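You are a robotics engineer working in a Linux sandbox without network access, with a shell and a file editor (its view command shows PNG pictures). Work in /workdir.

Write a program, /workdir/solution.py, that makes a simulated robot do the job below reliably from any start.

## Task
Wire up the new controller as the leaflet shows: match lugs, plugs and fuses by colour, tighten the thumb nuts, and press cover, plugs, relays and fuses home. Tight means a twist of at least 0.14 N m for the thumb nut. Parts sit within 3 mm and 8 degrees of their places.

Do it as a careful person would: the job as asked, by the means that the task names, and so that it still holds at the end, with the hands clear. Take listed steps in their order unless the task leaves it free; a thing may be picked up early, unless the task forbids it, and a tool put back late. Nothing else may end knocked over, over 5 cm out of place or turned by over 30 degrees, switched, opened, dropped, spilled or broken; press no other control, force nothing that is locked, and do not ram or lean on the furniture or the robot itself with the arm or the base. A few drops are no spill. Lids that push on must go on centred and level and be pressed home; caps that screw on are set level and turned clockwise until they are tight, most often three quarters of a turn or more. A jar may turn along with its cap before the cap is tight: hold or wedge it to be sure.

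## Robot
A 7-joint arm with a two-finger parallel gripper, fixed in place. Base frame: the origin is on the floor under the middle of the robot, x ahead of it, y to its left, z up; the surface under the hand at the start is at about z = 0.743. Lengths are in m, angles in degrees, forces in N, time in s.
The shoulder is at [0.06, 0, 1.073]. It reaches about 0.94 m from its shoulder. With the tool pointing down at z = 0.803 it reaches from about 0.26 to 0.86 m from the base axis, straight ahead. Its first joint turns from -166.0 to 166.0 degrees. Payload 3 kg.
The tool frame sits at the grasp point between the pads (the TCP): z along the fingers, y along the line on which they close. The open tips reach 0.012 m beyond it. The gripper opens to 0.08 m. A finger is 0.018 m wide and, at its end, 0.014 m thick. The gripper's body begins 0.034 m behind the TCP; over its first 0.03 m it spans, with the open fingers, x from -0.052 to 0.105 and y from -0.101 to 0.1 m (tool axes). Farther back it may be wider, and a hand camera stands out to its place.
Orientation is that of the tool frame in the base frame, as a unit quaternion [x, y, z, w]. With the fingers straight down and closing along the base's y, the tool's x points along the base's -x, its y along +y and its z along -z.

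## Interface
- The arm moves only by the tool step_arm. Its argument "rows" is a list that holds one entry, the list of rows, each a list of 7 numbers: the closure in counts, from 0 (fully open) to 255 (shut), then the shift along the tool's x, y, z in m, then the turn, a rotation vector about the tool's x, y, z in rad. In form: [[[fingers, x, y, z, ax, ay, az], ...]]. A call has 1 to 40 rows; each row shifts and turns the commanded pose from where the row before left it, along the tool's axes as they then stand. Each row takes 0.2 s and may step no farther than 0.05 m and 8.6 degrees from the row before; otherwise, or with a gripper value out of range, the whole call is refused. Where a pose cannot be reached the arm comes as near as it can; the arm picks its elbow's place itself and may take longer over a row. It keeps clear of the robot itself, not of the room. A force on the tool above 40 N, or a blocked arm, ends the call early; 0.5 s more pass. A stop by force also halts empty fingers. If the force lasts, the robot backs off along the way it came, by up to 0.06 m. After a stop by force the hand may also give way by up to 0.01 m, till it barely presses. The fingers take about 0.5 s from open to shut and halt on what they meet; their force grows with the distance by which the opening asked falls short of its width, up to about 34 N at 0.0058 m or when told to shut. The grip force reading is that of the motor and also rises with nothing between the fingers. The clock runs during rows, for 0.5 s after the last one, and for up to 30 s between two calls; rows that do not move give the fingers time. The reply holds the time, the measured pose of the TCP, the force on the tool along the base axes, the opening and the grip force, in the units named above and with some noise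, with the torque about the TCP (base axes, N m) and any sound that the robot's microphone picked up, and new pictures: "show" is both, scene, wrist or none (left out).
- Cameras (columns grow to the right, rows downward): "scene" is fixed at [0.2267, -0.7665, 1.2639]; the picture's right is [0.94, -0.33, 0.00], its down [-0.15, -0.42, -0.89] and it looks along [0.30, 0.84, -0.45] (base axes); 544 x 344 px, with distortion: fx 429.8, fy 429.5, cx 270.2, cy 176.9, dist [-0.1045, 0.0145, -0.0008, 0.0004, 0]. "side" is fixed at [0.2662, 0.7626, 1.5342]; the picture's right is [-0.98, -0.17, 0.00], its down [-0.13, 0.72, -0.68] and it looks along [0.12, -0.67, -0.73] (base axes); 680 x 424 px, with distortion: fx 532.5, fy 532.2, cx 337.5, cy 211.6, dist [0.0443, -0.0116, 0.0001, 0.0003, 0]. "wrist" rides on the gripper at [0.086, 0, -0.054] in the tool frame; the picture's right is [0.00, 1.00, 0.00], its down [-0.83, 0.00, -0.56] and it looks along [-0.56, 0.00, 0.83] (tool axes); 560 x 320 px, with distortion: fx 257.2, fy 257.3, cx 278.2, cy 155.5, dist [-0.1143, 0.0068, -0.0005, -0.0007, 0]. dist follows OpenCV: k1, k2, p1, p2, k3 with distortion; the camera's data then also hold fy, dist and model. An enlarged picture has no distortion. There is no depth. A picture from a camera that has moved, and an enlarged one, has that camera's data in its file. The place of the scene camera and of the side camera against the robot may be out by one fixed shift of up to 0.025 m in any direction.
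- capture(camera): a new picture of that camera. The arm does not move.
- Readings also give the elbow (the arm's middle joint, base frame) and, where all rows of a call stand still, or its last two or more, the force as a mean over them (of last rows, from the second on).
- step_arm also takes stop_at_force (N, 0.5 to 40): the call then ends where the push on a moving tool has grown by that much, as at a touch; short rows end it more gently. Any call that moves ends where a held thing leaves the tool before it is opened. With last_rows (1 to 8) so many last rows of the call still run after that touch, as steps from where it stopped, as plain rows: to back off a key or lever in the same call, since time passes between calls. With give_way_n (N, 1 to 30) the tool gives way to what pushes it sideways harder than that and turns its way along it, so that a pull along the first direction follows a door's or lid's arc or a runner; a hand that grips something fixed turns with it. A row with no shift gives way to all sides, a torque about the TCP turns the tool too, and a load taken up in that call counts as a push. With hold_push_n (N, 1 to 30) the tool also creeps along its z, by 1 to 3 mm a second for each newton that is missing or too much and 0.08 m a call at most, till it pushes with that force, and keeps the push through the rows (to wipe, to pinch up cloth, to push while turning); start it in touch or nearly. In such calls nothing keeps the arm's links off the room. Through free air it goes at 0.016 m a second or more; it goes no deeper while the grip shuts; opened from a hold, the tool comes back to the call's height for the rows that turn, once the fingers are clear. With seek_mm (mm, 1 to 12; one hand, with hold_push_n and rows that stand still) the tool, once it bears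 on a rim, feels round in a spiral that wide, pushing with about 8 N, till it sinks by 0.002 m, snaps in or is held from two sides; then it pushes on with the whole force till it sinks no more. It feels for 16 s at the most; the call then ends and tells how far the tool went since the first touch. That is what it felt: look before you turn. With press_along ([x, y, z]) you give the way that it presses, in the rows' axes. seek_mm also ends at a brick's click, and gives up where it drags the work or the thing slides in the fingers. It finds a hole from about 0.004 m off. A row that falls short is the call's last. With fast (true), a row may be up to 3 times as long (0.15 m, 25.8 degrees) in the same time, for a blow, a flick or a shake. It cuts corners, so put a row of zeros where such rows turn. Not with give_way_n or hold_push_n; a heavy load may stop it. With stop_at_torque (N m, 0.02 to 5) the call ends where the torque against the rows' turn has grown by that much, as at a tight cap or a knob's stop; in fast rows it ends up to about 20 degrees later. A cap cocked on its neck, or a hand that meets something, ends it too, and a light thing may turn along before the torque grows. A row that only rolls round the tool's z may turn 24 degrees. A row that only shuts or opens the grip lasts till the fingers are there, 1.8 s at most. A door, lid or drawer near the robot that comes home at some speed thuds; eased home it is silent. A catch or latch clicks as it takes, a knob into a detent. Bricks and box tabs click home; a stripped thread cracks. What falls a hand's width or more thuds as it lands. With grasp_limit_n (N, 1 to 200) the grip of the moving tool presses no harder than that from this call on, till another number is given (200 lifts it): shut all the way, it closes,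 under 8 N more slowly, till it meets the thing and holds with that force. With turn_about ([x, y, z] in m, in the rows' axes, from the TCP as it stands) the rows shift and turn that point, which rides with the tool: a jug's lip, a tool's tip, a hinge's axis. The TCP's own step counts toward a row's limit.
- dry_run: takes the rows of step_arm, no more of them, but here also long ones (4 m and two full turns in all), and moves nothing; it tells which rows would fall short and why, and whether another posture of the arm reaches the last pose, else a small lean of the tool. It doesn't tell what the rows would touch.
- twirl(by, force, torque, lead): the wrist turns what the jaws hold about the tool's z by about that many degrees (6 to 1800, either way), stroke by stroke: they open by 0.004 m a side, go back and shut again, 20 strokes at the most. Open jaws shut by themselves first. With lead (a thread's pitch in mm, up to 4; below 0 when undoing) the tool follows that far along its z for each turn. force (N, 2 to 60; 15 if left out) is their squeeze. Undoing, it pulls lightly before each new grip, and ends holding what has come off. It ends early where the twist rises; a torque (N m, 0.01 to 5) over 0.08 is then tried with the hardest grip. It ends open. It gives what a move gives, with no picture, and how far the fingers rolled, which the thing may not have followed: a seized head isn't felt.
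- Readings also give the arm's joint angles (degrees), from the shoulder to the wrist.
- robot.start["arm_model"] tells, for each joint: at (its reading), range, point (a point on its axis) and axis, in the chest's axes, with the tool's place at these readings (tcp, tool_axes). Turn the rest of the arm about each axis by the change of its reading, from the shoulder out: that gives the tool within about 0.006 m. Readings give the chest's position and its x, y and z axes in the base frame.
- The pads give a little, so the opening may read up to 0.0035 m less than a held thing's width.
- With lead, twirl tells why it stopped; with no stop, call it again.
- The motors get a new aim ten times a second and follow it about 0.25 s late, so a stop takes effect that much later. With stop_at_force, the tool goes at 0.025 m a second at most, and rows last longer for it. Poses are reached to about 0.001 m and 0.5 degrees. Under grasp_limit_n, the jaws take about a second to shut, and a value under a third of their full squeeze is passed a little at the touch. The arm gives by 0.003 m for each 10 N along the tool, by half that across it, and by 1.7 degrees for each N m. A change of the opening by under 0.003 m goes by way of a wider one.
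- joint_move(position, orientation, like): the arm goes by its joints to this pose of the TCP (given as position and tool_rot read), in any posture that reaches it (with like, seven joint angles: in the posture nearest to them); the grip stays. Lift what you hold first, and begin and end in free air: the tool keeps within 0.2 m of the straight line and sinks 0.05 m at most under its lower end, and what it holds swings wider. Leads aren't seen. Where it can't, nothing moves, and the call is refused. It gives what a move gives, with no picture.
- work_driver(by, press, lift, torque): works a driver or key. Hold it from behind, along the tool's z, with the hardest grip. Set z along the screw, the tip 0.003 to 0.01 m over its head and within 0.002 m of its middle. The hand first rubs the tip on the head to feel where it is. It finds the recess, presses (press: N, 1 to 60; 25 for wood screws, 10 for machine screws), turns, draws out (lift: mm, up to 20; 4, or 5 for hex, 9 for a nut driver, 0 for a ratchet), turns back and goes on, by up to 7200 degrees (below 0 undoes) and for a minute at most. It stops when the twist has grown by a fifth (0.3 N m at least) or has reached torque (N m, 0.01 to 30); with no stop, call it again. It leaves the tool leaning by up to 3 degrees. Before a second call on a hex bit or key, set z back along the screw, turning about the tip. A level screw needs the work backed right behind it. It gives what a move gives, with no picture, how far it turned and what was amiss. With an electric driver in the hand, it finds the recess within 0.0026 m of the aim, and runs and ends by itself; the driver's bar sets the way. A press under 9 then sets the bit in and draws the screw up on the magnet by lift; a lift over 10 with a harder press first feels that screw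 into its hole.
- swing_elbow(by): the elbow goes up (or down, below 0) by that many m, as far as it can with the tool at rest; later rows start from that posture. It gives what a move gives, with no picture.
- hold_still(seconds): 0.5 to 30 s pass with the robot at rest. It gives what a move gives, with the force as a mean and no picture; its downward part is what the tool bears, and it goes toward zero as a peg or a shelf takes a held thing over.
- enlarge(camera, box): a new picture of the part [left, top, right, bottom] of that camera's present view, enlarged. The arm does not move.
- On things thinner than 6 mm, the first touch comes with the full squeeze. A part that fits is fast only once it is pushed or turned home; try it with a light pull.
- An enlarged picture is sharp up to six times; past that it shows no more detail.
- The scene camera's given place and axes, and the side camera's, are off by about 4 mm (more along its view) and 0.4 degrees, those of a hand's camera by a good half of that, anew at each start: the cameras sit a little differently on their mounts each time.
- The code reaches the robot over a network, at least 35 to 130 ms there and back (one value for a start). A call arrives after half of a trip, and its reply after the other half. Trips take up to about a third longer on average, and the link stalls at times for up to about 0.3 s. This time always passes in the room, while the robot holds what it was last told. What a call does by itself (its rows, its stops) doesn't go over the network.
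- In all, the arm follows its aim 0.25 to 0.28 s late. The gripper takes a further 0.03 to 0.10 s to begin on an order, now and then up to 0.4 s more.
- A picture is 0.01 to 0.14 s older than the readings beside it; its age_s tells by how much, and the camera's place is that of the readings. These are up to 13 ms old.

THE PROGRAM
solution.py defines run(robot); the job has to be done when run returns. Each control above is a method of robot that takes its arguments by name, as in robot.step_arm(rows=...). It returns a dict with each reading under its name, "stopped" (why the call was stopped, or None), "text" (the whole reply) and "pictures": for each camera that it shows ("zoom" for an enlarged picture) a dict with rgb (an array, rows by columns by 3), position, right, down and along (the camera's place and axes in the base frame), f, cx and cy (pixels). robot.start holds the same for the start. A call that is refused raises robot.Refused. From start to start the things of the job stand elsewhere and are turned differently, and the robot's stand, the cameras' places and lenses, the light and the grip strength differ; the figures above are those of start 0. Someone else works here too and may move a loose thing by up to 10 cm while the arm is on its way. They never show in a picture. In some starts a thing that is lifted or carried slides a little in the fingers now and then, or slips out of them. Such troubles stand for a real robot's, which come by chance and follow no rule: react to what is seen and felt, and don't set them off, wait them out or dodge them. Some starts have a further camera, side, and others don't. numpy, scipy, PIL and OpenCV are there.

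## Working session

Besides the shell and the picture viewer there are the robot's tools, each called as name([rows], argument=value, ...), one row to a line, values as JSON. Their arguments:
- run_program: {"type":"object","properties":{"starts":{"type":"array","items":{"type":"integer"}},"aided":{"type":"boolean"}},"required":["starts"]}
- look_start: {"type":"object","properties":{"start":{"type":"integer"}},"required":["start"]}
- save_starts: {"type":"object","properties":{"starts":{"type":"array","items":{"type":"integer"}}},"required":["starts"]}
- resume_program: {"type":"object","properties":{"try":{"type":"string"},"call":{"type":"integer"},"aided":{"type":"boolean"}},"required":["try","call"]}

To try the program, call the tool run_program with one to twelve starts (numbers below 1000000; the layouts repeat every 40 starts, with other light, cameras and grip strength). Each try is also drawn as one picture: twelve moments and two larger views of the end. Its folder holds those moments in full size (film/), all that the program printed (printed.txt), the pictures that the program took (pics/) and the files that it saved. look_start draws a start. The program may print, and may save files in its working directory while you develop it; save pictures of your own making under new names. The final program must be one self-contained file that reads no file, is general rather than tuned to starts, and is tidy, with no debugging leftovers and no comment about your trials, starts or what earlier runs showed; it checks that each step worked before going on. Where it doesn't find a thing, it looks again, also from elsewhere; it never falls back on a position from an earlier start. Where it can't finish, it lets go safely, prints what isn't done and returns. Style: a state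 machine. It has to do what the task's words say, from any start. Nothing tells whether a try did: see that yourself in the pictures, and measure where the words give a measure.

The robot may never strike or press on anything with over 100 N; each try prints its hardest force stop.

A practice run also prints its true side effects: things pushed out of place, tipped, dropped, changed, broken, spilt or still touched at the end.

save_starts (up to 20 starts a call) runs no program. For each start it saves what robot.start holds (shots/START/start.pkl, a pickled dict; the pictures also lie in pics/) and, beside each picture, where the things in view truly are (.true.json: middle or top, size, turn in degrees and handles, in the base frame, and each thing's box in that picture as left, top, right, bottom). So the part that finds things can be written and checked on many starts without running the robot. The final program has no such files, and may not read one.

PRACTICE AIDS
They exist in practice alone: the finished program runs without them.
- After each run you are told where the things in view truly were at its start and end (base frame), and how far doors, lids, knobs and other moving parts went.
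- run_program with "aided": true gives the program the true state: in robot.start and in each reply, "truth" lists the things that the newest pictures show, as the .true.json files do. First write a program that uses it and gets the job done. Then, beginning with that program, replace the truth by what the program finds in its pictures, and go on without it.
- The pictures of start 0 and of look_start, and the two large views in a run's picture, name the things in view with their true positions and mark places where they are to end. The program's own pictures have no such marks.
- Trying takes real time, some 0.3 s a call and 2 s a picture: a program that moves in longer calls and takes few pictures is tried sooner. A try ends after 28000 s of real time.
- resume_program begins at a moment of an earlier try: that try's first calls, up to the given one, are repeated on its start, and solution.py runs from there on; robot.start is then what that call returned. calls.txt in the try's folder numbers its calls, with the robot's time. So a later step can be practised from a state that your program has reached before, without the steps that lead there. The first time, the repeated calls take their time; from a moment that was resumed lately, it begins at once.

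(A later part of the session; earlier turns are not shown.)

```bash
cd /workdir && cat src/50_kinds.py
```

```text
# --------------------------------------------------------------------------- the parts and how each goes in

def best_fit(fits):
    return max(fits, key=lambda found: found[1])


def upright(pose):
    """The pose of a part that looks the same from below, with its upper side up."""
    return pose if pose[2, 2] >= 0 else pose @ turn(X, 180)


class Part:
    """A loose part, what is known of it, and its seat."""

    faces = []
    tumbles = False
    symmetries = [np.eye(4)]
    lookalikes = [np.eye(4)]
    tumbled_lookalikes = []
    stances = []
    most_roll = 0.0
    most_lean = 12.0
    slack = (3, 3, 0.7, 4, 4, 8)
    field = 100.0
    survey_lean = -3.0
    carrying_height = 75.0
    way_in = (0, 0, 14)

    LEAST_QUALITY = 0.5

    def __init__(self, name, colour, seat, relies_on=()):
        self.name, self.colour, self.seat, self.relies_on = name, colour, seat, relies_on
        self.done = self.was_put_in = False
        self.last_seen = self.lost_at = self.coil = None
        self.failed_grips = []
        self.setbacks = self.times_moved = self.times_in_the_way = 0

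    def middle(self, pose):
        return apply(pose, (self.shape.corners.min(axis=0) + self.shape.corners.max(axis=0)) / 2)

    # ---- finding it

    def likely_spots(self):
        return ([] if self.last_seen is None else [self.last_seen[:2]]) + self.haunts

    def identify(self, arm, terrain, rough, wide):
        """The part's pose from closer looks at a sighting, or None if it is something else, and the views taken."""
        if not self.tumbles:
            if not arm.is_at(wide.hand):
                arm.travel(wide.hand)
            view = arm.look(rough[:3, 3], 1.3 * self.field)
            pose, quality = best_fit(fit(self.shape, rough @ twin, [view], self.slack, FAR_REACHES) for twin in self.lookalikes)
            if quality < 0.3 or (quality > 0.68 and not self.setbacks) or not self.tumbled_lookalikes:
                return pose if quality > self.LEAST_QUALITY else None, [view]
        views = []
        for view in self.views_from_around(arm, terrain, apply(rough, self.blob.corners.mean(axis=0))):
            views.append(view)
            pose, quality = self.any_pose_in(views, rough) if len(views) > 1 else (None, 0.4)
            if quality < 0.38:
                break
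        return pose if len(views) > 1 and quality > self.LEAST_QUALITY else None, views

    def views_from_around(self, arm, terrain, point):
        for roll in (-60, 50, 160):
            with contextlib.suppress(Setback):
                hands = [arm.outlook(point, arm.bearing(point) + roll, lean, 155) for lean in (-5, 8, 20)]
                arm.travel(next((hand for hand in hands if terrain.in_sight(point, (hand @ CAMERA)[:3, 3])), hands[-1]))
                yield arm.look(point, 150)

    def any_pose_in(self, views, rough):
        """The pose and its quality from views from several sides, however the part may lie."""
        centre = shift(self.blob.corners.mean(axis=0))
        poses = np.vstack([scattered([rough @ centre], 2500, spread) for spread in ((4, 4, 6, 120, 120, 120), (6, 6, 5, 10, 10, 60))])
        outlines = climb(self, views, poses @ inverse(centre), (2.5, 2.5, 2.5, 10, 10, 10), 4.0, 10)
        if outlines[0][1] < 0.3:
            return rough, 0.0
        poses = scattered([pose @ twin for pose, _ in [*outlines, (rough, 0)] for twin in self.tumbled_lookalikes],
                          600 // len(self.tumbled_lookalikes), (3, 3, 3, 10, 10, 14))
        found = climb(self, views, poses, (1.5, 1.5, 1.5, 5, 5, 5), 2.5, 20, by_edges=True)

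        def merit(pose):
            return 1.5 * lettering_score(self.faces, pose, views) - self.is_sunk(pose)

        twins = sorted((found[0][0] @ twin for twin in self.tumbled_lookalikes), key=merit, reverse=True)[:12]
        best = max((fit(self.shape, twin, views, LOOSE_SLACK) for twin in twins), key=lambda f: f[1] + merit(f[0]))
        closer, _ = climb(self, views, scattered([best[0]], 6, (1, 1, 1, 2, 2, 2)), (1, 1, 1, 3, 3, 3), 1.2, 6, by_edges=True)[0]
        pose, quality = best_fit([best, *(fit(self.shape, guess, views, LOOSE_SLACK) for guess in (best[0], closer))])
        return pose, 0.0 if self.is_sunk(pose) else min(quality, 0.25 + silhouette_scores(self, views, pose[None], 1.5)[0])

    def is_sunk(self, pose):
        """Whether the pose is impossible because it lies in the bench or in something fixed."""
        middle = apply(pose, self.blob.corners.mean(axis=0, keepdims=True))
        return apply(pose, self.shape.corners)[:, 2].min() < TABLE - 4 or min(BOARD.depth(middle), TRAY.depth(middle)) < 0

    def lies_under(self, other, pose, wide):
        return False

    # ---- moving it

    def stopovers(self, planner, pose, aside):
        """Goals on the free bench, the cheaper the more easily the part can go on to its seat from there."""
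        goals = []
        for spot in planner.terrain.free_spots((120, 190), 2, 38, 3):
            for stance, yaw in itertools.product(self.stances, range(0, 360, 30)):
                place = shift(spot) @ turn(Z, yaw) @ stance
                onward = planner.to_seat(planner.grips(place))
                goals.append(Goal(planner.DETOUR + (0.4 * onward[0].cost if onward else 20), place, None, False))
        return goals

    def depth_below_top(self, grip):
        """How far below the part's highest point the fingertips get."""
        return max(0.0, apply(grip.hand @ grip.held, self.shape.corners)[:, 2].max() - grip.hand[2, 3] + 15)

    def pose_in_hand(self, arm, held):
        """Where the part now sits between the fingers; it may have slid."""
        pads, expected = arm.pose @ shift(0, 0, 6), arm.pose @ held
        view = arm.look(self.middle(expected), self.field)
        across = unit(np.cross(Y, apply(inverse(pads), view.eye) - apply(inverse(pads), self.middle(expected))))
        slid = likeliest(self.shape, [pads @ shift(by * across) @ turn(Y, pitch) @ inverse(pads) @ expected
                                      for by in np.linspace(-10, 10, 41) for pitch in range(-24, 25, 2)], view)
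        (pose, quality), (other, other_quality) = (fit(self.shape, guess, [view], (1, 0.3, 1, 1.5, 3, 1), pivot=pads)
                                                   for guess in (expected, slid))
        return inverse(arm.pose) @ (other if other_quality > max(quality + 0.08, self.LEAST_QUALITY) else pose)

    # ---- putting it in

    def entry(self, pose):
        """The pose just before the part goes in."""
        return shift(self.way_in) @ pose

    def still_to_go(self, pose):
        return float((pose - self.seat)[:3, 3] @ unit(self.way_in))

    def is_engaged(self, pose):
        """Whether the part is some way into its seat."""
        aside = norm(np.cross((pose - self.seat)[:3, 3], unit(self.way_in)))
        return aside < 2.5 and self.still_to_go(pose) < norm(self.way_in) - 1

    def install(self, arm, held):
        """Presses the part into its seat until it snaps."""
        arm.settle(self.entry(self.seat) @ inverse(held))
        snapped = any(arm.seek(-unit(self.way_in), force) for force in (25, 30))
        if not snapped and self.still_to_go(arm.pose @ held) > 2.5:
            raise Setback("it does not go in")
        arm.let_go(6)

    def look_at_seat(self, arm, yaw=0):
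        """The part's pose if it is seen at its seat, else None, and the view."""
        point = self.middle(self.seat)
        arm.travel(arm.outlook(point, yaw, -10, 150))
        view = arm.look(point, self.field)
        poses = [shift(short * unit(self.way_in)) @ self.seat for short in np.arange(-2, 12, 0.5)]
        pose, quality = fit(self.shape, likeliest(self.shape, poses, view), [view],
                            (*(0.3 + np.abs(unit(self.way_in))), 1, 1, 1), (1.0, 0.7, 0.5, 0.45))
        return pose if quality > 0.45 else None, view

    def is_home(self, pose):
        return self.still_to_go(pose) < 2.2 and gap(pose, self.seat)[1] < 5


class Wired(Part):
    """A part on one of the controller's wires."""

    def likely_spots(self):
        return ([] if self.last_seen is None else [(0.6 * self.last_seen + 0.4 * OUTLET)[:2]]) + self.haunts

    def identify(self, arm, terrain, rough, wide):
        pose, views = super().identify(arm, terrain, rough, wide)
        return None if pose is None or pose[0, 3] < -12 else upright(pose), views

    def stopovers(self, planner, pose, aside):
        """Goals a little way towards the seat or, for a part that is in the way, at its place in the fan of wires."""
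        here = pose[:3, 3]
        onward = (100, self.seat[1, 3], here[2]) - here
        near = OUTLET + apply(turn(Z, self.fan_angle), 190 * X) if aside else here + unit(onward) * min(norm(onward), 70)
        to_seat = wrap(180 - heading(pose[:3, 0])) if self.coil is None else self.coil
        wanted = to_seat + aside * wrap(self.fan_angle - 180)
        goals = []
        for spot in planner.terrain.free_spots(near, 4, 26, 6):
            if norm(spot - OUTLET) < max(205, norm(here - OUTLET)):
                for stance, most in itertools.product(self.stances, (0, 45, 90, 150, 220)):
                    turned = np.clip(wanted, -most, most)
                    goals.append(Goal(planner.DETOUR + 0.03 * norm(spot - near) + 0.02 * abs(wanted - turned),
                                      shift(spot) @ turn(Z, heading(pose[:3, 0]) + turned) @ stance, turned, False))
        return goals


class Lug(Wired):
    shape, blob, thickness = LUG, Shape([box(26, 10, 10)], spacing=3), 11.0
    rests = [shift(0, 0, 5.5)]
    stances = rests + [shift(0, 0, 7.5) @ turn(X, roll) for roll in (-80, 80)]
    lookalikes = [np.eye(4), turn(Z, 180)]
    tumbled_lookalikes = [turn(Z, yaw) @ turn(X, roll) for yaw in (0, 180) for roll in range(0, 180, 30)]
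    haunts = [(150, 150), (260, 130)]
    holds = [Hold((24, 11.2, 8), -Y, (-10, 0, 10), [(-8.8, 0, 5.2)]),
             Hold((24, 11.2, 8), Y, (-10, 0, 10), [(-8.8, 0, 5.2)], cost=1.5),
             *both_ways((24, 11.2, 8), Y, range(-40, 41, 20), [(x, 0, 4) for x in (-12, 0, 12)], final=False),
             *both_ways((24, 8, 10.8), Z, (0, 180), [(0, 0, 0)], cost=3, final=False),
             *both_ways(((21, 33), 15.2, 3.5), Y, [0], [(27, 0, 4.5)], cost=2, final=False)]
    field = 125.0
    carrying_height = 46.0
    way_in = (-0.5, 0, 12)

    def __init__(self, colour):
        self.stud = shift(0, STUDS[colour], RING_SEAT + 0.9)
        self.fan_angle = 95 - 0.4 * STUDS[colour]
        self.wire = np.empty((0, 3))
        super().__init__(f"{colour} lug", colour, self.on_stud())

    def on_stud(self, yaw=0.0, rise=0.0, roll=0.0):
        return lifted(self.stud, rise) @ turn(Z, 180 + yaw) @ turn(X, roll) @ shift(-RING)

    def identify(self, arm, terrain, rough, wide):
        pose, views = super().identify(arm, terrain, rough, wide)
        if pose is not None:
            self.wire, coil = follow_wire(wide, self.colour, pose)
            self.coil = coil if abs(coil) < 400 and self.times_moved < 3 else None
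        return pose, views

    def lies_under(self, other, pose, wide):
        """Whether another lug, or its wire, lies across this one."""
        if not isinstance(other, Lug) or other.stud[1, 3] < self.stud[1, 3]:
            return False
        line = np.vstack([apply(pose, np.linspace(RING, -13 * X, 10)), self.wire])
        line = np.linspace(line[:-1], line[1:], 4, endpoint=False)
        covered = wide.sample(wide.project(line), colour_map(wide, other.colour)) > 0.6
        return (covered & (np.linalg.norm(line - OUTLET, axis=2) > 80) & (line[..., 0] > 50)).sum() >= 3

    def is_engaged(self, pose):
        return False

    def install(self, arm, held):
        """Lowers the ring over the stud."""
        self.coil, self.wire = None, np.empty((0, 3))
        arm.settle(self.entry(self.seat) @ inverse(held))
        for _ in range(2):
            arm.seek(-Z, 5)
            if apply(arm.pose @ held, RING)[2] < RING_SEAT + 5:
                return arm.let_go(8)
        raise Setback("the ring does not go over the stud")

    def view_of_stud(self, arm, yaw):
        point = apply(self.stud, (20, 0, 4))
        arm.travel(arm.outlook(point, yaw, 12, 160), height=70)
        return arm.look(point, 145)

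    def look_at_seat(self, arm, yaw=0):
        view = self.view_of_stud(arm, yaw)
        return self.pose_near_stud(view), view

    def pose_near_stud(self, view):
        """The lug's pose if the view shows it loosely on its stud or beside that."""
        guesses = [likeliest(LUG, [self.on_stud(*way) for way in grid(range(-50, 51), range(0, 11, 2), [roll])], view)
                   for roll in range(-45, 46, 15)]
        found = best_fit(fit(LUG, guess, [view], (1, 1, 1.5, 8, 8, 3), pivot=self.stud) for guess in guesses)
        if found[1] < 0.6:
            shifts = np.array([shift(step) for step in grid(range(-20, 31), range(-22, 23), [0])])
            guesses = [likeliest(LUG, shifts @ self.on_stud(yaw, 2), view) for yaw in range(-40, 41, 5)]
            found = best_fit([found, *(fit(LUG, guess, [view], (2, 2, 1, 8, 8, 4)) for guess in guesses)])
        return found[0] if found[1] > 0.45 else None

    def is_home(self, pose):
        ring = apply(pose, RING)
        return norm((ring - self.stud[:3, 3])[:2]) < 2.8 and ring[2] < STUD_TOP + 1

    def turned(self, arm):
        """By how much the lug is turned under its nut, or None if it is not seen there."""
        screens = [(NUT, lifted(self.stud, 1))]
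        for yaw in (0, 70):
            view = self.view_of_stud(arm, yaw)
            guess = likeliest(SHANK, [self.on_stud(angle) for angle in range(-45, 46)], view, screens)
            pose, quality = fit(SHANK, guess, [view], (0.7, 0.7, 0.3, 1, 1, 2), (1.4, 1.0, 0.7, 0.5, 0.45), self.stud, screens)
            if quality > 0.45 and self.is_home(pose):
                return heading(-pose[:3, 0])
        return None

    def straighten(self, arm, turned):
        """Takes the end of the sleeve loosely between the fingers and pushes it sideways into line."""
        side, y = np.sign(turned), self.stud[1, 3]
        hand = hand_pose((42, y + 37 * np.tan(np.radians(turned)), 28), 0)
        arm.travel(lifted(hand, 14), height=70, opening=19)
        arm.touch(hand, 6)
        for _ in range(4):
            beyond = side * (arm.pose[1, 3] - y) + arm.width / 2 - 6.5
            if beyond < 0.8 or arm.touch(shift(0, -side * (beyond + 0.5), 0) @ arm.aim, 22):
                break
        arm.move(shift(0, 2 * side, 0) @ arm.pose, shift(0, 2 * side, 30) @ arm.pose, step=10)


class Plug(Wired):
    shape, thickness = PLUG, 20.0
    blob = Shape([Solid(np.vstack([box(22, 20, 12).corners, box((9, 21), 15, 8).corners]))], spacing=4)
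    rests = stances = [shift(0, 0, 6.4)]
    lookalikes = tumbled_lookalikes = [np.eye(4), shift(10, 0, 0) @ turn(Z, 180)]
    haunts = [(160, -200)]
    holds = [Hold((20, 20, 11), -Y, (-15, 0, 15), [(-1, 0, 4.5)]),
             Hold((20, 20, 11), Y, (-15, 0, 15), [(-1, 0, 4.5)], cost=1.5),
             *both_ways((20, 20, 11), Y, range(-40, 41, 20), [(x, 0, 4) for x in (-10, 0, 10)], final=False)]
    most_lean = 17.0
    way_in = (13, 0, 0)

    def __init__(self, colour):
        super().__init__(f"{colour} plug", colour, shift(68.7, PLUG_SOCKETS[colour], 15.4) @ turn(Z, 180))
        self.fan_angle = -183 - 0.5 * PLUG_SOCKETS[colour]
        self.survey_lean = 26.0 if colour == "white" else 10.0


class Nut(Part):
    shape, blob, thickness = NUT, Shape([Solid(np.vstack([circle(10.5, z, 12) for z in (6, 19.7)]))], spacing=5), 21.0
    rests = stances = [np.eye(4)]
    symmetries = [turn(Z, angle) for angle in range(0, 360, 15)]
    tumbled_lookalikes = [np.eye(4), shift(0, 0, 25.7) @ turn(X, 180)]
    haunts = [(-30, 200), (-30, -50)]
    holds = [Hold((14, 20.6, (6, 19.7)), Y, [0], [(0, 0, 21.2)]),
             Hold((14, 20.6, (6, 19.7)), Y, range(0, 360, 15), [(0, 0, 13)], final=False)]
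    slack = (3, 3, 1, 0.5, 0.5, 0.01)
    field = 80.0
    way_in = (0, 0, 10)

    SNUG, TIGHT = 0.1, 0.22
    CLEAR, LIGHT_HOLD = 27.5, 18.5

    def __init__(self, lug, relies_on):
        super().__init__(f"thumb nut on the {lug.colour} stud", "black", lifted(lug.stud, 0.9), relies_on)
        self.lug = lug
        self.is_tight = False

    def hand(self, yaw):
        """Where the hand turns the nut, with the fingertips above the towers."""
        return hand_pose((*self.seat[:2, 3], 45.2 if abs(self.seat[1, 3]) > 80 else 43.8), yaw)

    def install(self, arm, held):
        """Screws the nut down, and straightens the lug under it."""
        self.is_tight = False
        if not self.is_engaged(arm.pose @ held):
            hand = self.seat @ inverse(held)
            arm.settle(self.entry(hand))
            arm.touch(lifted(hand, 3), 6)
            arm.roll_to(arm.bearing(self.seat[:3, 3]) - 100, hold_push_n=4)
        self.run_down(arm)
        for _ in range(4):
            self.tighten(arm)
            turned = self.lug.turned(arm)
            if turned is None:
                raise Setback("the lug is not seen lying flat under it")
            if abs(turned) < 4.5:
                self.is_tight = True
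                return
            self.lug.straighten(arm, turned)
            arm.travel(lifted(self.hand(0), 12), height=58, opening=self.CLEAR)
        raise Setback("the lug under it stays askew")

    def run_down(self, arm):
        """Spins the nut in long, light strokes until it is snug."""
        ahead = arm.bearing(self.seat[:3, 3])
        arm.stay(opening=self.CLEAR)
        arm.settle(self.hand(arm.attitude(arm.pose)[1]))
        for _ in range(12):
            if arm.roll_to(ahead + 185):
                arm.settle(self.hand(arm.attitude(arm.pose)[1]))
            arm.stay(opening=self.LIGHT_HOLD)
            if arm.width < self.LIGHT_HOLD + 0.6:
                raise Setback("the fingers do not find it on the stud")
            snug = arm.roll_to(ahead - 100, stop_at_torque=self.SNUG)
            arm.stay(opening=self.CLEAR)
            if snug:
                return

    def tighten(self, arm):
        """Turns slowly with the hardest grip, until the twist is reached twice running."""
        for _ in range(6):
            arm.roll_to(arm.bearing(self.seat[:3, 3]) + 60)
            arm.settle(self.hand(arm.attitude(arm.pose)[1]))
            arm.stay(opening=0)
            tight = all("torque" in str(arm.follow(arm.aim @ turn(Z, by), sweep=3, stop_at_torque=self.TIGHT))
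                        for by in (120, 15))
            arm.stay(opening=self.CLEAR)
            if tight:
                return arm.move(lifted(arm.aim, 20), step=10)
        raise Setback("it does not get tight")

    def is_home(self, pose):
        return self.is_tight and super().is_home(pose)


class Cover(Part):
    shape, blob, thickness = COVER, Shape([box(242, 44, (-3, 0))], spacing=8), 44.0
    rests = [shift(0, 0, 24)]
    symmetries = [np.eye(4), turn(Z, 180)]
    haunts = [(210, 360)]
    holds = [Hold(((x - 15, x + 15), 44, (-17, 0)), Y, (-20, -10, 0, 10, 20), [(x, 0, -3)], cost=abs(x) / 10) for x in (-25, 0, 25)]
    most_lean = 22.0
    slack = (4, 4, 1, 1, 1, 3)
    field = 330.0
    carrying_height = 95.0
    way_in = (0, 0, 12)

    def __init__(self):
        super().__init__("cover", "yellow", shift(0, 0, 45.6) @ turn(Z, 90))


class Relay(Part):
    shape, faces, blob, thickness = RELAY, RELAY_FACES, Shape([box(29, 29, 28.5)], spacing=6), 29.0
    tumbles = True
    rests = [shift(0, 0, z) for z in (14.5, 25, 30)]
    stances = [shift(0, 0, 24.8)] + [shift(0, 0, z) @ turn(axis, angle) for axis, z in ((X, 14.1), (Y, 15.2)) for angle in (-90, 90)]
    tumbled_lookalikes = [turn(v, 1) for v in Rotation.create_group("O").as_rotvec(degrees=True)]
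    haunts = [(0, 290)]
    holds = [hold for axis in (X, Y) for hold in both_ways((30.4, 28.2, 28), axis, range(0, 360, 5), [(0, 0, 2)])]
    most_roll, most_lean = 8.0, 53.0

    def __init__(self, number):
        super().__init__(f"relay {number + 1}", "black", shift(RELAY_SOCKETS[number]) @ shift(0, 0, 14.8))


class Fuse(Part):
    shape, faces, blob, thickness = FUSE, FUSE_FACES, Shape([box(29, 8, 22)], spacing=4), 13.0
    tumbles = True
    rests = [shift(0, 0, 27), shift(0, 0, 4.5) @ turn(X, 90), shift(0, 0, 14) @ turn(X, 45), shift(0, 0, 14) @ turn(Y, 90)]
    stances = [shift(0, 0, 4.2) @ turn(X, 90)]
    symmetries = [np.eye(4), turn(Z, 180)]
    tumbled_lookalikes = [np.eye(4), turn(X, 180)]
    haunts = [(0, 190)]
    holds = [*both_ways((29, 8, 22), X, range(0, 360, 5), [(0, 0, 1), (0, 0, 6)]),
             *both_ways((29, 8.4, 22), Y, range(0, 360, 10), [(0, 0, 5)]),
             *both_ways((24, 2.5, (-23, 11)), Z, range(0, 360, 15), [(0, 0, -6)], cost=2, final=False)]
    most_roll, most_lean = 8.0, 53.0

    def __init__(self, colour):
        super().__init__(f"{colour} fuse", colour, shift(FUSE_HOLDERS[colour]) @ shift(0, 0, 11.5) @ turn(Z, 90))
```

```bash
cd /workdir && cat src/60_job.py; cat dev/tracer.py; cat dev/build.py
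```

```text
# --------------------------------------------------------------------------- the job

BENCH_TILES = [(x, y) for x in (-30, 130, 280) for y in (-260, -30, 200, 430)]


class Job:
    """The state machine. Each state is a method that does one step and gives the next state."""

    MOST_SETBACKS = 10
    MOST_MOVES = 5

    def __init__(self, robot):
        self.arm = Arm(robot)
        self.terrain = Terrain()
        self.board_guesses = rough_board_poses(self.arm)
        lugs = [Lug(colour) for colour in STUDS]
        nuts = [Nut(lug, lugs[::-1] if lug is lugs[0] else [lug]) for lug in lugs]
        self.pressed_in = ([Cover()] + [Plug(colour) for colour in PLUG_SOCKETS]
                           + [Relay(n) for n in range(len(RELAY_SOCKETS))] + [Fuse(colour) for colour in FUSE_HOLDERS])
        self.parts = lugs + nuts + self.pressed_in
        self.part = self.pose = self.wide = self.grip = self.goal = self.held = self.failed_state = None
        self.candidates, self.views, self.awkward_spots = iter(()), [], []
        self.aside, self.tries_in_hand = False, 0

    # ---- states

    def find_board(self):
        for rough, share in self.board_guesses:
            if share > 0.6 and locate_board(self.arm, rough):
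                return self.next_part
        print("The board is nowhere to be seen.")
        return self.finish

    def next_part(self):
        """Takes the first part in the leaflet's order that is not in its seat."""
        part = next((part for part in self.parts if not part.done), None)
        if part is None:
            return self.final_check
        if part.setbacks > self.MOST_SETBACKS:
            return self.finish
        self.turn_to(part)
        return self.check if part.was_put_in else self.review

    def review(self):
        """Makes sure that the parts which this one covers are still in place."""
        part = self.part
        if not self.all_home(part.relies_on):
            return self.next_part
        self.turn_to(part)
        return self.search

    def search(self):
        """Looks closely at each thing that may be the part, until one is."""
        for rough, self.wide in self.candidates:
            self.pose, self.views = self.part.identify(self.arm, self.terrain, rough, self.wide)
            if self.pose is not None:
                self.part.last_seen = self.pose[:3, 3]
                self.terrain.survey([self.wide, *self.views], self.part.shape, self.pose)
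                on_top = [other for other in self.movable_parts() if self.part.lies_under(other, self.pose, self.wide)]
                return self.set_aside(on_top[-1]) if on_top else self.plan
        raise Setback("it is nowhere to be seen")

    def plan(self):
        part = self.part
        route = Planner(self.arm, self.terrain, part).best_route(self.pose, self.aside)
        if route and (route.goal.is_seat or part.times_moved < self.MOST_MOVES + part.setbacks):
            _, self.grip, self.goal = route
            return self.approach
        self.awkward_spots.append(self.pose[:3, 3])
        neighbour = None if self.aside else self.neighbour()
        if neighbour is None:
            raise Setback("there is no room to grip it")
        return self.set_aside(neighbour)

    def approach(self):
        """Brings the open fingers over the part and looks at it once more."""
        arm, part = self.arm, self.part
        if not isinstance(part, Nut):
            arm.unwind(self.pose[:3, 3])
        arm.travel(lifted(self.grip.hand, 50), opening=self.grip.opening)
        view = arm.look(part.middle(self.pose), part.field)
        pose, quality = fit(part.shape, self.pose, [view], (1.5, 1.5, 1, 2, 2, 3), FAR_REACHES)
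        if quality < 0.45:
            raise Setback("it is no longer where it was seen")
        self.views.append(view)
        pose, _ = fit(part.shape, pose, self.views, part.slack, (1.4, 0.9, 0.6, 0.45))
        (distance, angle), moved, self.pose = gap(pose, self.pose), (pose - self.pose)[:3, 3], pose
        if (distance > 3 or angle > 6) and len(self.views) < 5:
            return self.plan
        self.grip = self.grip._replace(hand=shift(moved) @ self.grip.hand)
        return self.pick_up

    def pick_up(self):
        arm, part, grip = self.arm, self.part, self.grip
        part.failed_grips.append(grip.hand)
        if not any(self.reach_down(grip.hand @ shift(0, nudge, 0)) for nudge in (0, 1.6, -1.6)):
            self.awkward_spots.append(self.pose[:3, 3])
            raise Setback("the fingers meet something beside it")
        arm.stay(opening=0)
        self.held, self.tries_in_hand = inverse(arm.pose) @ grip.hand @ grip.held, 0
        self.held[1, 3] = grip.held[1, 3]
        self.check_width()
        if self.goal.is_seat and part.is_engaged(self.pose):
            return self.put_in
        arm.move(lifted(arm.aim, 10), lifted(arm.aim, 30), step=12)
        return self.carry

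    def carry(self):
        arm, part, goal = self.arm, self.part, self.goal
        self.check_width()
        over = lifted(part.entry(goal.pose), 8 + part.way_in[0]) if goal.is_seat else lifted(goal.pose, 22)
        arm.travel(over @ inverse(self.held), height=max(part.carrying_height, 75 * self.aside), step=20)
        self.check_width()
        self.held = part.pose_in_hand(arm, self.held)
        return self.put_in if goal.is_seat else self.set_down

    def put_in(self):
        self.part.was_put_in = True
        self.part.last_seen = self.part.lost_at = self.part.seat[:3, 3]
        self.part.install(self.arm, self.held)
        self.held = None
        return self.check

    def set_down(self):
        hand = placed(self.arm.aim, self.arm.pose[:3, 3] + (self.goal.pose - self.arm.pose @ self.held)[:3, 3])
        level = self.goal.pose @ inverse(self.held)
        hand = level if self.terrain.intrusion(self.terrain.fixed, level[None], self.arm.width) < 3 else hand
        self.arm.settle(lifted(hand, 14))
        self.arm.touch(lifted(hand, -1), 4)
        self.held, self.part.last_seen = None, self.goal.pose[:3, 3]
        self.part.times_moved += 1
        self.arm.let_go(8)
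        return self.next_part

    def check(self):
        """Looks whether the part sits in its seat. If it is only near that, it is taken again from there."""
        part = self.part
        part.was_put_in = False
        if self.looks_home():
            part.done = True
            return self.next_part
        if self.pose is None:
            raise Setback("it is not seen at its seat")
        print(f"{part.name}: it is not home yet")
        part.setbacks += 1
        part.last_seen, part.was_put_in = self.pose[:3, 3], part.is_engaged(self.pose)
        self.terrain.survey(self.views, part.shape, self.pose)
        return self.plan if part.setbacks <= self.MOST_SETBACKS else self.finish

    def recover(self):
        """After a setback: tries the seat once more, then puts the part back, then lets go of it where it is."""
        arm, part = self.arm, self.part
        if part is None:
            return self.find_board
        part.setbacks += 1
        if self.failed_state == self.recover:
            return self.next_part
        if self.held is not None:
            self.tries_in_hand += 1
            if self.holds_part() and self.failed_state == self.put_in:
                if self.tries_in_hand > 1:
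                    self.goal, part.was_put_in = Goal(0.0, self.grip.hand @ self.grip.held, None, False), part.is_engaged(self.pose)
                arm.move(shift(part.way_in) @ arm.pose, step=5)
                return self.carry
            part.last_seen = part.lost_at = arm.pose[:3, 3]
            part.was_put_in = part.was_put_in or norm((arm.pose - part.seat)[:2, 3]) < 30
            self.held = None
        self.let_go_safely()
        return self.next_part

    def final_check(self):
        return self.finish if self.all_home(self.pressed_in[::-1]) else self.next_part

    def finish(self):
        with contextlib.suppress(Setback, self.arm.robot.Refused):
            if self.part:
                self.let_go_safely()
                self.arm.travel(hand_pose((80, 0, 220), 0))
        left = [part.name for part in self.parts if not part.done]
        print("Not done: " + ", ".join(left) + "." if left else "The controller is wired up.")
        return None

    # ---- helpers

    def turn_to(self, part, aside=False):
        """Makes this the part that the states work on. `aside`: it is only to be moved out of the way."""
        self.part, self.aside, self.candidates = part, aside, self.look_around(part)
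        installed = [other for other in self.parts if other.done and other is not part]
        self.terrain.furnish(installed, part.lost_at)
        self.arm.scenery = [(BOARD, np.eye(4)), (TRAY, np.eye(4))] + [(p.shape, p.seat) for p in installed if not isinstance(p, Lug)]

    def set_aside(self, other):
        print(f"{self.part.name}: the {other.name} is in the way")
        other.times_in_the_way += 1
        self.turn_to(other, aside=True)
        return self.search

    def movable_parts(self):
        return [other for other in self.parts
                if other is not self.part and other.stances and not other.done and other.times_in_the_way < 2]

    def neighbour(self):
        """Another loose part that lies close enough to this one to hinder the fingers, or None."""
        for other in self.movable_parts():
            for pose, score in sightings(other, self.wide, self.terrain):
                apart = self.part.shape.depth(apply(inverse(self.pose), [other.middle(pose)]))[0]
                if score > 0.5 and 3 < apart < 35:
                    other.last_seen = pose[:3, 3]
                    return other
        return None

    def look_around(self, part):
        """Rough poses of things that may be the part, each with its view: first where it is likeliest, then everywhere."""
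        def appeal(sighting):
            spot, score = sighting[0][:3, 3], sighting[1]
            if self.aside and part.last_seen is not None:
                return score - norm(spot - part.last_seen) / 200
            return score - 0.2 * sum(norm((spot - awkward)[:2]) < 12 for awkward in self.awkward_spots[-2:])

        likely = part.likely_spots()
        for spots, yaw, lean in ((likely, 0, part.survey_lean), (likely, 70, 10), (BENCH_TILES, 0, part.survey_lean)):
            for spot in spots:
                point = np.array([*spot, 5.0])
                try:
                    self.arm.travel(self.arm.outlook(point, yaw, lean, 320))
                except Setback:
                    continue
                view = self.arm.look(point, 420, exact=False)
                found = [sighting for sighting in sightings(part, view, self.terrain)[:4] if sighting[1] > 0.42]
                for pose, _ in sorted(found, key=appeal, reverse=True):
                    yield pose, view

    def looks_home(self):
        """Whether the part is seen in its seat, from one side or from another."""
        sights = []
        for yaw in (0, 70):
            pose, view = self.part.look_at_seat(self.arm, yaw)
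            if pose is not None and self.part.is_home(pose):
                return True
            sights.append((pose, view))
        self.pose = next((pose for pose, _ in sights if pose is not None), None)
        self.wide, self.views = view, [view for _, view in sights]
        return False

    def all_home(self, parts):
        """Looks at installed parts again. One that has left its seat is to be done anew."""
        for part in parts:
            self.turn_to(part)
            if not self.looks_home():
                part.done, part.was_put_in = False, True
                part.setbacks += 1
                return False
        return True

    def reach_down(self, hand):
        """Lowers the open fingers around the part. Tells whether they got there."""
        arm = self.arm
        clear = self.part.depth_below_top(self.grip) + 4
        if arm.pose[2, 3] < hand[2, 3] + clear:
            arm.move(at_least(arm.aim, hand[2, 3] + clear), step=8)
        arm.settle(lifted(hand, clear), step=12)
        if not arm.touch(hand, 7):
            return True
        short = arm.pose[2, 3] - hand[2, 3]
        arm.move(lifted(arm.aim, 0.6))
        return short < 3

    def holds_part(self):
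        return self.arm.opening == 0 and -3.6 < self.arm.width - self.grip.width < 1.6

    def check_width(self):
        if not self.holds_part():
            raise Setback("the fingers do not hold it as planned")

    def let_go_safely(self):
        """Lowers whatever is between the fingers until it bears on something, opens them and draws back."""
        arm = self.arm
        if arm.opening == 0 and arm.width > 2:
            room = -self.terrain.intrusion(self.terrain.ground, arm.pose[None], arm.width)[0]
            arm.touch(lifted(arm.pose, 1 - room), 4, step=5)
        arm.let_go(8 if arm.opening < 20 else 0)


def run(robot):
    job = Job(robot)
    state = job.find_board
    while state:
        try:
            state = state()
        except (Setback, robot.Refused) as trouble:
            print(f"{job.part.name if job.part else 'board'}: {trouble}")
            job.failed_state, state = state, job.recover
import pickle,time,sys as _sys
np.set_printoptions(suppress=True,precision=2,linewidth=170)
LOG=open('log.pkl','wb'); NCALL=[0]; T0=time.time(); NV=[0]
_OUT=_sys.stdout; _sys.stdout=open('trace.txt','w',buffering=1)
TIME_LIMIT=2600
class Counted:
    def __init__(s,r): s._r=r; s.start=r.start; s.Refused=r.Refused
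    def __getattr__(s,n):
        f=getattr(s._r,n)
        def g(**kw):
            NCALL[0]+=1; s.kw={k:v for k,v in kw.items() if k!='rows'}; s.name=n
            return f(**kw)
        return g
_init=Arm.__init__
def _i(self,robot):
    r=Counted(robot)
    if RESUME: r.start={**RESUME['start'],**{k:v for k,v in robot.start.items() if k not in ('pictures','arm_model')}}; NCALL[0]=RESUME['n']; r.start['pictures']['wrist']['rgb']=np.zeros(RESUME['shape'],np.uint8)
    _init(self,r)
    st={k:v for k,v in r.start.items() if k!='pictures'}; st['pictures']={'wrist':{k:v for k,v in r.start['pictures']['wrist'].items() if k!='rgb'}}
    pickle.dump(dict(kind='start',n=0,start=st,shape=r.start['pictures']['wrist']['rgb'].shape),LOG)
RESUME=None
Arm.__init__=_i
def _where():
    f=_sys._getframe(2); o=[]
    while f and len(o)<2:
        if f.f_code.co_name not in ('follow','move','stay','run','<module>','_run_code','_run_module_as_main','_l','g','<genexpr>'): o.append(f.f_code.co_name)
        f=f.f_back
    return '<'.join(o)
_take=Arm.take_reply
STD=('clock','position','tool_rot','wrist_force','torque','width','finger_force','joint angles','elbow','chest ','joints allow','stops so far')
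def _t(self,reply,aim=None):
    r=_take(self,reply,aim); lean,yaw=self.attitude(self.pose)
    ex=[l for l in reply['text'].split('\n') if not l.startswith(STD)]
    print(f"  #{NCALL[0]} t{reply['clock']:.0f} {_where()} p{np.round(self.pose[:3,3],1)} y{yaw:.0f} l{norm(lean):.0f} d{np.round((self.pose-self.aim)[:3,3],1)} F{np.round(self.force,1)} w{self.width:.1f}/{reply['finger_force']:.0f}",' | '.join(ex))
    pickle.dump(dict(kind='move',n=NCALL[0],reply={k:v for k,v in reply.items() if k!='pictures'},pose=self.pose,aim=self.aim,kw=self.robot.kw,opening=self.opening,mount=dict(self.mount.__dict__)),LOG); LOG.flush()
    return r
Arm.take_reply=_t
_look=Arm.look
def _l(self,point,field,exact=True):
    v=_look(self,point,field,exact)
    print(f'  #{NCALL[0]} view {NV[0]} {_where()} at {np.round(point)}'); v.number=NV[0]; NV[0]+=1
    pickle.dump(dict(kind='view',n=NCALL[0],number=v.number,where=_where(),point=np.array(point),pose=self.pose,width=self.width,given=v.given,f=v.f,centre=v.centre,mount=dict(self.mount.__dict__),png=cv2.imencode('.jpg',v.rgb[:,:,::-1].astype(np.uint8),[cv2.IMWRITE_JPEG_QUALITY,98,cv2.IMWRITE_JPEG_SAMPLING_FACTOR,cv2.IMWRITE_JPEG_SAMPLING_FACTOR_444])[1].tobytes()),LOG); LOG.flush()
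    return v
Arm.look=_l
_fit=fit
def fit(shape,guess,views,*a,**k):
    p,q=_fit(shape,guess,views,*a,**k); who=_sys._getframe(1).f_code.co_name
    if who=='<genexpr>': who=_sys._getframe(2).f_code.co_name
    if shape is not BOARD and who not in ('best_fit','any_pose_in'): print(f'   fit {who} q{q:.2f} at{np.round(p[:3,3],1)} moved{np.round(np.r_[(p-guess)[:3,3],untwist(p@inverse(guess))[3:]],1)}')
    return p,q
def _pq(who,p,q): print(f'   fit {who} q{q:.2f} at{np.round(p[:3,3],1)} x{np.round(p[:3,0],2)} z{np.round(p[:3,2],2)}')
_bf=best_fit
def best_fit(fits):
    p,q=_bf(fits); _pq(_sys._getframe(1).f_code.co_name,p,q); return p,q
_ap=Part.any_pose_in
def _a(self,views,rough):
    p,q=_ap(self,views,rough); _pq('any_pose_in',p,q); return p,q
Part.any_pose_in=_a
_br=Planner.best_route
def _b(self,pose,aside):
    r=_br(self,pose,aside); arm=self.arm
    if not r: print('   route none'); return r
    g=r.grip; h=r.goal.pose@inverse(g.held); f=lambda h:f"y{arm.attitude(h)[1]:.0f} l{lean_of(h)*(1 if h[2,0]>=0 else -1):.0f} m{arm.margin(h):.0f}"
    print(f"   route cost {r.cost:.1f} w{g.width:.0f}/{g.opening:.0f} {f(g.hand)} -> {'seat' if r.goal.is_seat else np.round(r.goal.pose[:3,3])} {f(h)} coil {self.part.coil and round(self.part.coil)}")
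    return r
Planner.best_route=_b
PARTKEYS=('done','was_put_in','last_seen','lost_at','coil','failed_grips','setbacks','times_moved','times_in_the_way','is_tight')
def _wrapstate(n):
    f=getattr(Job,n)
    def g(self):
        if n not in ('next_part','carry','review'): print(f'== {n} {self.part.name if self.part else ""} (after call {NCALL[0]}, cpu {time.process_time():.0f})')
        pickle.dump(dict(kind='state',n=NCALL[0],state=n,done=[p.name for p in self.parts if p.done],parts={p.name:{k:v for k,v in p.__dict__.items() if k in PARTKEYS} for p in self.parts},
            part=self.part and self.part.name,held=self.held,partpose=self.pose,goal=self.goal and tuple(self.goal),grip=self.grip and tuple(self.grip),offsets=self.arm.camera_offsets[-12:],
            aside=self.aside,coil=self.part and self.part.coil,wide=self.wide and self.wide.number,views=[v.number for v in self.views]),LOG)
        if self.arm.reply['clock']>TIME_LIMIT and n=='next_part': print('OUT OF TIME'); return self.finish
        return f(self)
    g.__name__=n; setattr(Job,n,g)
for n in ('next_part','review','search','plan','approach','pick_up','carry','put_in','set_down','check','recover','final_check','finish','drag','mend','undo'):
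    if hasattr(Job,n): _wrapstate(n)
_ji0=Job.__init__
def _j0(self,robot):
    _ji0(self,robot)
    if RESUME:
        self.arm.mount.__dict__.update(RESUME['mount']); self.arm.camera_offsets=RESUME['offsets']; self.arm.opening=RESUME['opening']
        self.arm.base_aim=inverse(self.arm.mount.to_work)@RESUME['aim']
        for p in self.parts: p.__dict__.update(RESUME['parts'][p.name])
        self.find_board=self.next_part
        if RESUME['state'] in ('carry','put_in','check','set_down','search'):
            self.turn_to([p for p in self.parts if p.name==RESUME['part']][0],RESUME['aside']); self.held=RESUME['held']; self.pose=RESUME['partpose']; self.find_board=getattr(self,RESUME['state'])
            if RESUME['grip']: self.grip=Grip(*RESUME['grip']); self.goal=Goal(*RESUME['goal'])
Job.__init__=_j0
_run=run
def run(robot):
    try: _run(robot)
    except Exception:
        import traceback; traceback.print_exc(file=_sys.stdout); raise
"""build.py [extra ...]: solution.py = src/* (+ dev/trace.py and extras when given)"""
import glob,sys
parts=[open(f).read().strip('\n') for f in sorted(glob.glob('/workdir/src/*.py'))]
if len(sys.argv)>1:
    parts+=[open('/workdir/dev/tracer.py').read()]+[open(f).read() for f in sys.argv[1:] if f!='trace']
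open('/workdir/solution.py','w').write('\n\n\n'.join(parts)+'\n')
```

View /workdir/start0/pics/000_side.png

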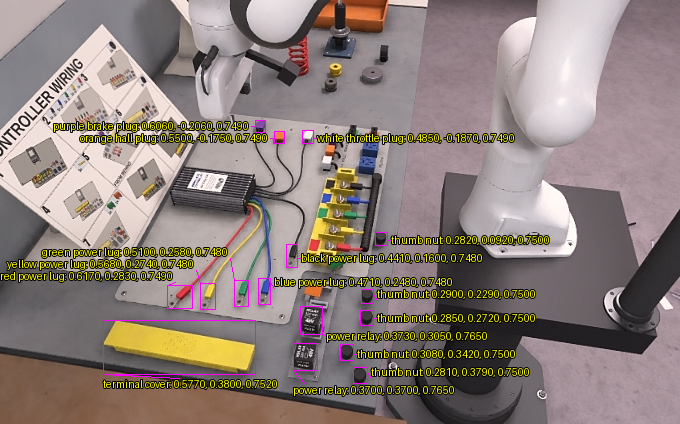

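```bash
cd /workdir/dev && cat t_plan.py cache.py ed.py sum.sh tt.sh seq.py lib.py t_fuse40.py; ls /workdir/runs/021_start51 /workdir/runs/021_start51/film; df -h /workdir | tail -1
```

```text
"""t_plan.py run start:call ... : what the planner saw at the plan state at/before the call"""
from cache import *
def restore(R,st):
    P=allparts()
    for k,p in P.items(): p.__dict__.update(st['parts'][k])
    part=P[st['part']]; T=Terrain(); T.furnish([P[k] for k in st['done'] if k!=st['part']],part.lost_at)
    return P,part,T
if __name__=='__main__':
  ims=[];lab=[]
  for a in sys.argv[2:]:
    s,n=map(int,a.split(':')); R=Run(sys.argv[1],s); st=[e for e in R.states('plan') if e['n']<=n][-1]
    P,part,T=restore(R,st); pose=st['partpose']; wide=R.view(st['wide']); close=[R.view(k) for k in st['views']]
    T.survey([wide,*close],part.shape,pose); arm=R.arm(); pl=Planner(arm,T,part); r=pl.best_route(pose,st['aside'])
    print(a,st['n'],part.name,np.round(pose[:3,3]),'x',np.round(pose[:3,0],2),'z',np.round(pose[:3,2],2),len(pl.grips(pose)),describe(arm,r))
    c=pose[:3,3]; t=terrain_pic(T,c,70,200); p=top_pic(wide,c,70,200)
    if r: mark(t,c,r[1],70); mark(p,c,r[1],70)
    ims.append(np.hstack([p,t,crop(close[-1],[(part.shape,pose)],c,(80,80),200)])); lab.append(a)
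  sheet(ims,2,labels=lab)
"""samples(run, where-prefix, part-substring): small cached lists of (start, state entry, view)"""
from replan import *
def mkview(e,m):
    G=e['given']
    v=View(dict(rgb=cv2.imdecode(np.frombuffer(e['png'],np.uint8),1)[:,:,::-1],f=e['f'],cx=e['centre'][0],cy=e['centre'][1],position=G[:3,3]/1000,right=G[:3,0],along=G[:3,2]),m,fingers_at(m.to_work@inverse(e['mount']['to_work'])@e['pose'],e['width']))
    v.e=e; v.hand=e['pose']; return v
class Run:
    def __init__(s,run,start):
        s.d=f'/workdir/runs/{int(run):03d}_start{start}'; s.start=start; s.L=readlog(s.d); s.m=Mount(); s.m.__dict__.update([e for e in s.L if 'mount' in e][-1]['mount'])
        s.E={e['number']:e for e in s.L if e['kind']=='view'}
        st=None
        for e in s.L:
            if e['kind']=='state': st=e
            e['st']=st
    def view(s,number):
        e=s.E[number]; v=mkview(e,s.m); P=allparts()
        if e['st']: v.screens+=scenery([P[k] for k in e['st']['done'] if k!=e['st']['part']])
        return v
    def at(s,n): return s.view([k for k,e in s.E.items() if e['n']<=n][-1])
    def views(s,where,part=''):
        for k,e in s.E.items():
            nx=s.E.get(k+1)
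            if nx and nx['n']==e['n']+2 and nx['where']==e['where'] and np.allclose(nx['point'],e['point']) and gap(nx['pose'],e['pose'])[1]<2: continue
            if e['where'].startswith(where) and e['st'] and part in (e['st']['part'] or ''): yield s.view(k)
    def states(s,name,part=''): return [e for e in s.L if e['kind']=='state' and e['state']==name and part in (e['part'] or '')]
    def arm(s):
        r=FakeRobot(); r.start=dict(s.L[0]['start']); r.start['pictures']['wrist']['rgb']=np.zeros(s.L[0]['shape'],np.uint8)
        a=Arm(r); a.mount=s.m; return a
def runs(run,starts=None):
    for d in sorted(glob.glob(f'/workdir/runs/{int(run):03d}_start*')):
        s=int(d.split('start')[1])
        if not starts or s in starts: yield Run(run,s)
def edit(name, *pairs):
    p=f'/workdir/src/{name}.py' if name[0].isdigit() else name; s=open(p).read()
    for a,b in zip(pairs[::2],pairs[1::2]):
        assert s.count(a)==1,(name,a,s.count(a))
        s=s.replace(a,b)
    open(p,'w').write(s)
#!/bin/bash
# sum.sh run : setbacks of each start
for d in $(ls -dv /workdir/runs/$(printf %03d $((10#$1)))_start${2:-*}); do echo "--- $(basename $d)"; awk '/^  #/{n=$1} !/^  #|^   fit|^== |^TUMB|^ /{m=substr($0,1,84); if(m==p){printf " %s",n} else {printf "\n%s %s",m,n}; p=m}END{print ""}' $d/trace.txt | sed 's/thumb nut on the/nut/g; s/ stud:/:/; /^$/d'; done
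#!/bin/bash
# tt.sh run start from to [grep -v pattern]
./tr.sh $1 $2 | awk -v a=$3 -v b=$4 '/^ #/{n=substr($1,2)+0} n>=a && n<=b' | grep -Ev "${5:-^$}" | cut -c1-${W:-170}
"""seq.py run pattern scale cols start:from:to ... : views whose origin matches"""
from lib import *
import re
ims=[];lab=[]
for a in sys.argv[5:]:
    s,n0,n1=map(int,a.split(':')[:3]); mx=int((a.split(':')+[99])[3])
    for v in [v for v in logviews(f'/workdir/runs/{int(sys.argv[1]):03d}_start{s}') if n0<=v.e['n']<=n1 and re.match(sys.argv[2],v.e['where'])][:mx]:
        ims.append(bgr(v,float(sys.argv[3]))); lab.append(f"{s} #{v.e['n']} {v.e['where'].split('<')[0]}")
sheet(ims,int(sys.argv[4]),labels=lab)
import glob,json,sys,os
for f in sorted(glob.glob('/workdir/src/*.py')):
    exec(compile(open(f).read(),f,'exec'))
def load(f,mount,screens=()):
    j=json.load(open(f[:-3]+'json')); j['rgb']=cv2.imread(f)[:,:,::-1]
    v=View(j,mount,screens); v.name=f; return v
def draw(view,items,sc=2,rot=True,screens=()):
    im=cv2.resize(np.clip(view.rgb[:,:,::-1],0,255).astype(np.uint8),None,fx=sc,fy=sc,interpolation=cv2.INTER_CUBIC)
    for k,(shape,pose) in enumerate(items):
        i=shape.visible(view,pose,screens)
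        for p in view.project(apply(pose,shape.points[i])):
            q=(p+0.5)*sc-0.5
            cv2.circle(im,(int(q[0]*16),int(q[1]*16)),14,[(0,255,0),(255,255,0),(255,0,255)][k%3],-1,cv2.LINE_AA,4)
    return im[::-1,::-1].copy() if rot else im
def sheet(ims,cols,out='/tmp/m.png',labels=None):
    h=max(i.shape[0] for i in ims);w=max(i.shape[1] for i in ims)
    M=np.zeros(((len(ims)+cols-1)//cols*h,cols*w,3),np.uint8)
    for k,i in enumerate(ims):
        if i.ndim==2: i=cv2.cvtColor(i,cv2.COLOR_GRAY2BGR)
        i=np.ascontiguousarray(i)
        if labels:
            cv2.putText(i,str(labels[k]),(2,13),0,0.45,(0,0,0),3);cv2.putText(i,str(labels[k]),(2,13),0,0.45,(0,255,255),1)
        M[k//cols*h:k//cols*h+i.shape[0],k%cols*w:k%cols*w+i.shape[1]]=i
    cv2.imwrite(out,M)
import pickle
np.set_printoptions(suppress=True,precision=2,linewidth=170)
def rundir(n): return sorted(glob.glob(f'/workdir/runs/{int(n):03d}_*'))[0]
def readlog(d):
    if not isinstance(d,str) or d.isdigit(): d=rundir(d)
    L=[]
    with open(d+'/log.pkl','rb') as f:
        while True:
            try: L.append(pickle.load(f))
            except Exception: break
    return L
def logviews(d,last=True):
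    L=readlog(d); m=Mount(); m.__dict__.update([e for e in L if 'mount' in e][-1]['mount']); out=[]
    for e in L:
        if e['kind']=='view':
            G=e['given']
            v=View(dict(rgb=cv2.imdecode(np.frombuffer(e['png'],np.uint8),1)[:,:,::-1],f=e['f'],cx=e['centre'][0],cy=e['centre'][1],position=G[:3,3]/1000,right=G[:3,0],along=G[:3,2]),m,fingers_at(m.to_work@inverse(e['mount']['to_work'])@e['pose'],e['width']))
            v.e=e; out.append(v)
    return out
def bgr(v,sc=1,rot=True):
    im=v.rgb[:,:,::-1].astype(np.uint8)
    if sc!=1: im=cv2.resize(im,None,fx=sc,fy=sc,interpolation=cv2.INTER_AREA if sc<1 else cv2.INTER_CUBIC)
    return im[::-1,::-1].copy() if rot else im.copy()
def crop(v,items,point,mm=(70,45),width=480,screens=()):
    sc=width/(mm[0]*v.pixels_per_mm(point)); im=draw(v,items,sc,rot=False,screens=screens)
    return cv2.getRectSubPix(im,(width,int(width*mm[1]/mm[0])),tuple(map(float,v.project(np.array(point,float))*sc)))[::-1,::-1].copy()
from lib import *
ims=[];lab=[]
for s in range(40):
    st=pickle.load(open(f'/workdir/shots/{s}/start.pkl','rb')); best=None
    for n in ('side','scene'):
        if n in st['pictures']:
            v=View(st['pictures'][n],Mount()); v.mount.cast=grey_balance(v.rgb); p,sh=spot_board(v,(0,0),1000)
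            if best is None and sh>0.6: best=(v,p)
    v,p=best; v.mount.to_work=inverse(p)
    w=View(st['pictures']['wrist'],v.mount)
    c=(-5,190,3)
    P=Plan(c,105,210/170)
    if w.shows(P.points).mean()>0.85 and w.project(np.array(c,float))[1]<200: v=w
    ims.append((v.sample(v.project(P.points))*v.shows(P.points)[...,None])[:170,:170,::-1].astype(np.uint8).transpose(1,0,2)[::-1,::-1].copy()); lab.append(s)
sheet(ims,8,labels=lab)
/workdir/runs/021_start51:
calls.txt
film
film.png
log.pkl
pics
printed.txt
solution.py
trace.txt

/workdir/runs/021_start51/film:
00_0s.png
01_59s.png
02_101s.png
03_177s.png
04_293s.png
05_412s.png
06_635s.png
07_826s.png
08_1020s.png
09_1257s.png
10_1469s.png
11_1809s.png
/dev/vda        252G  3.9G   78G   5% /
```

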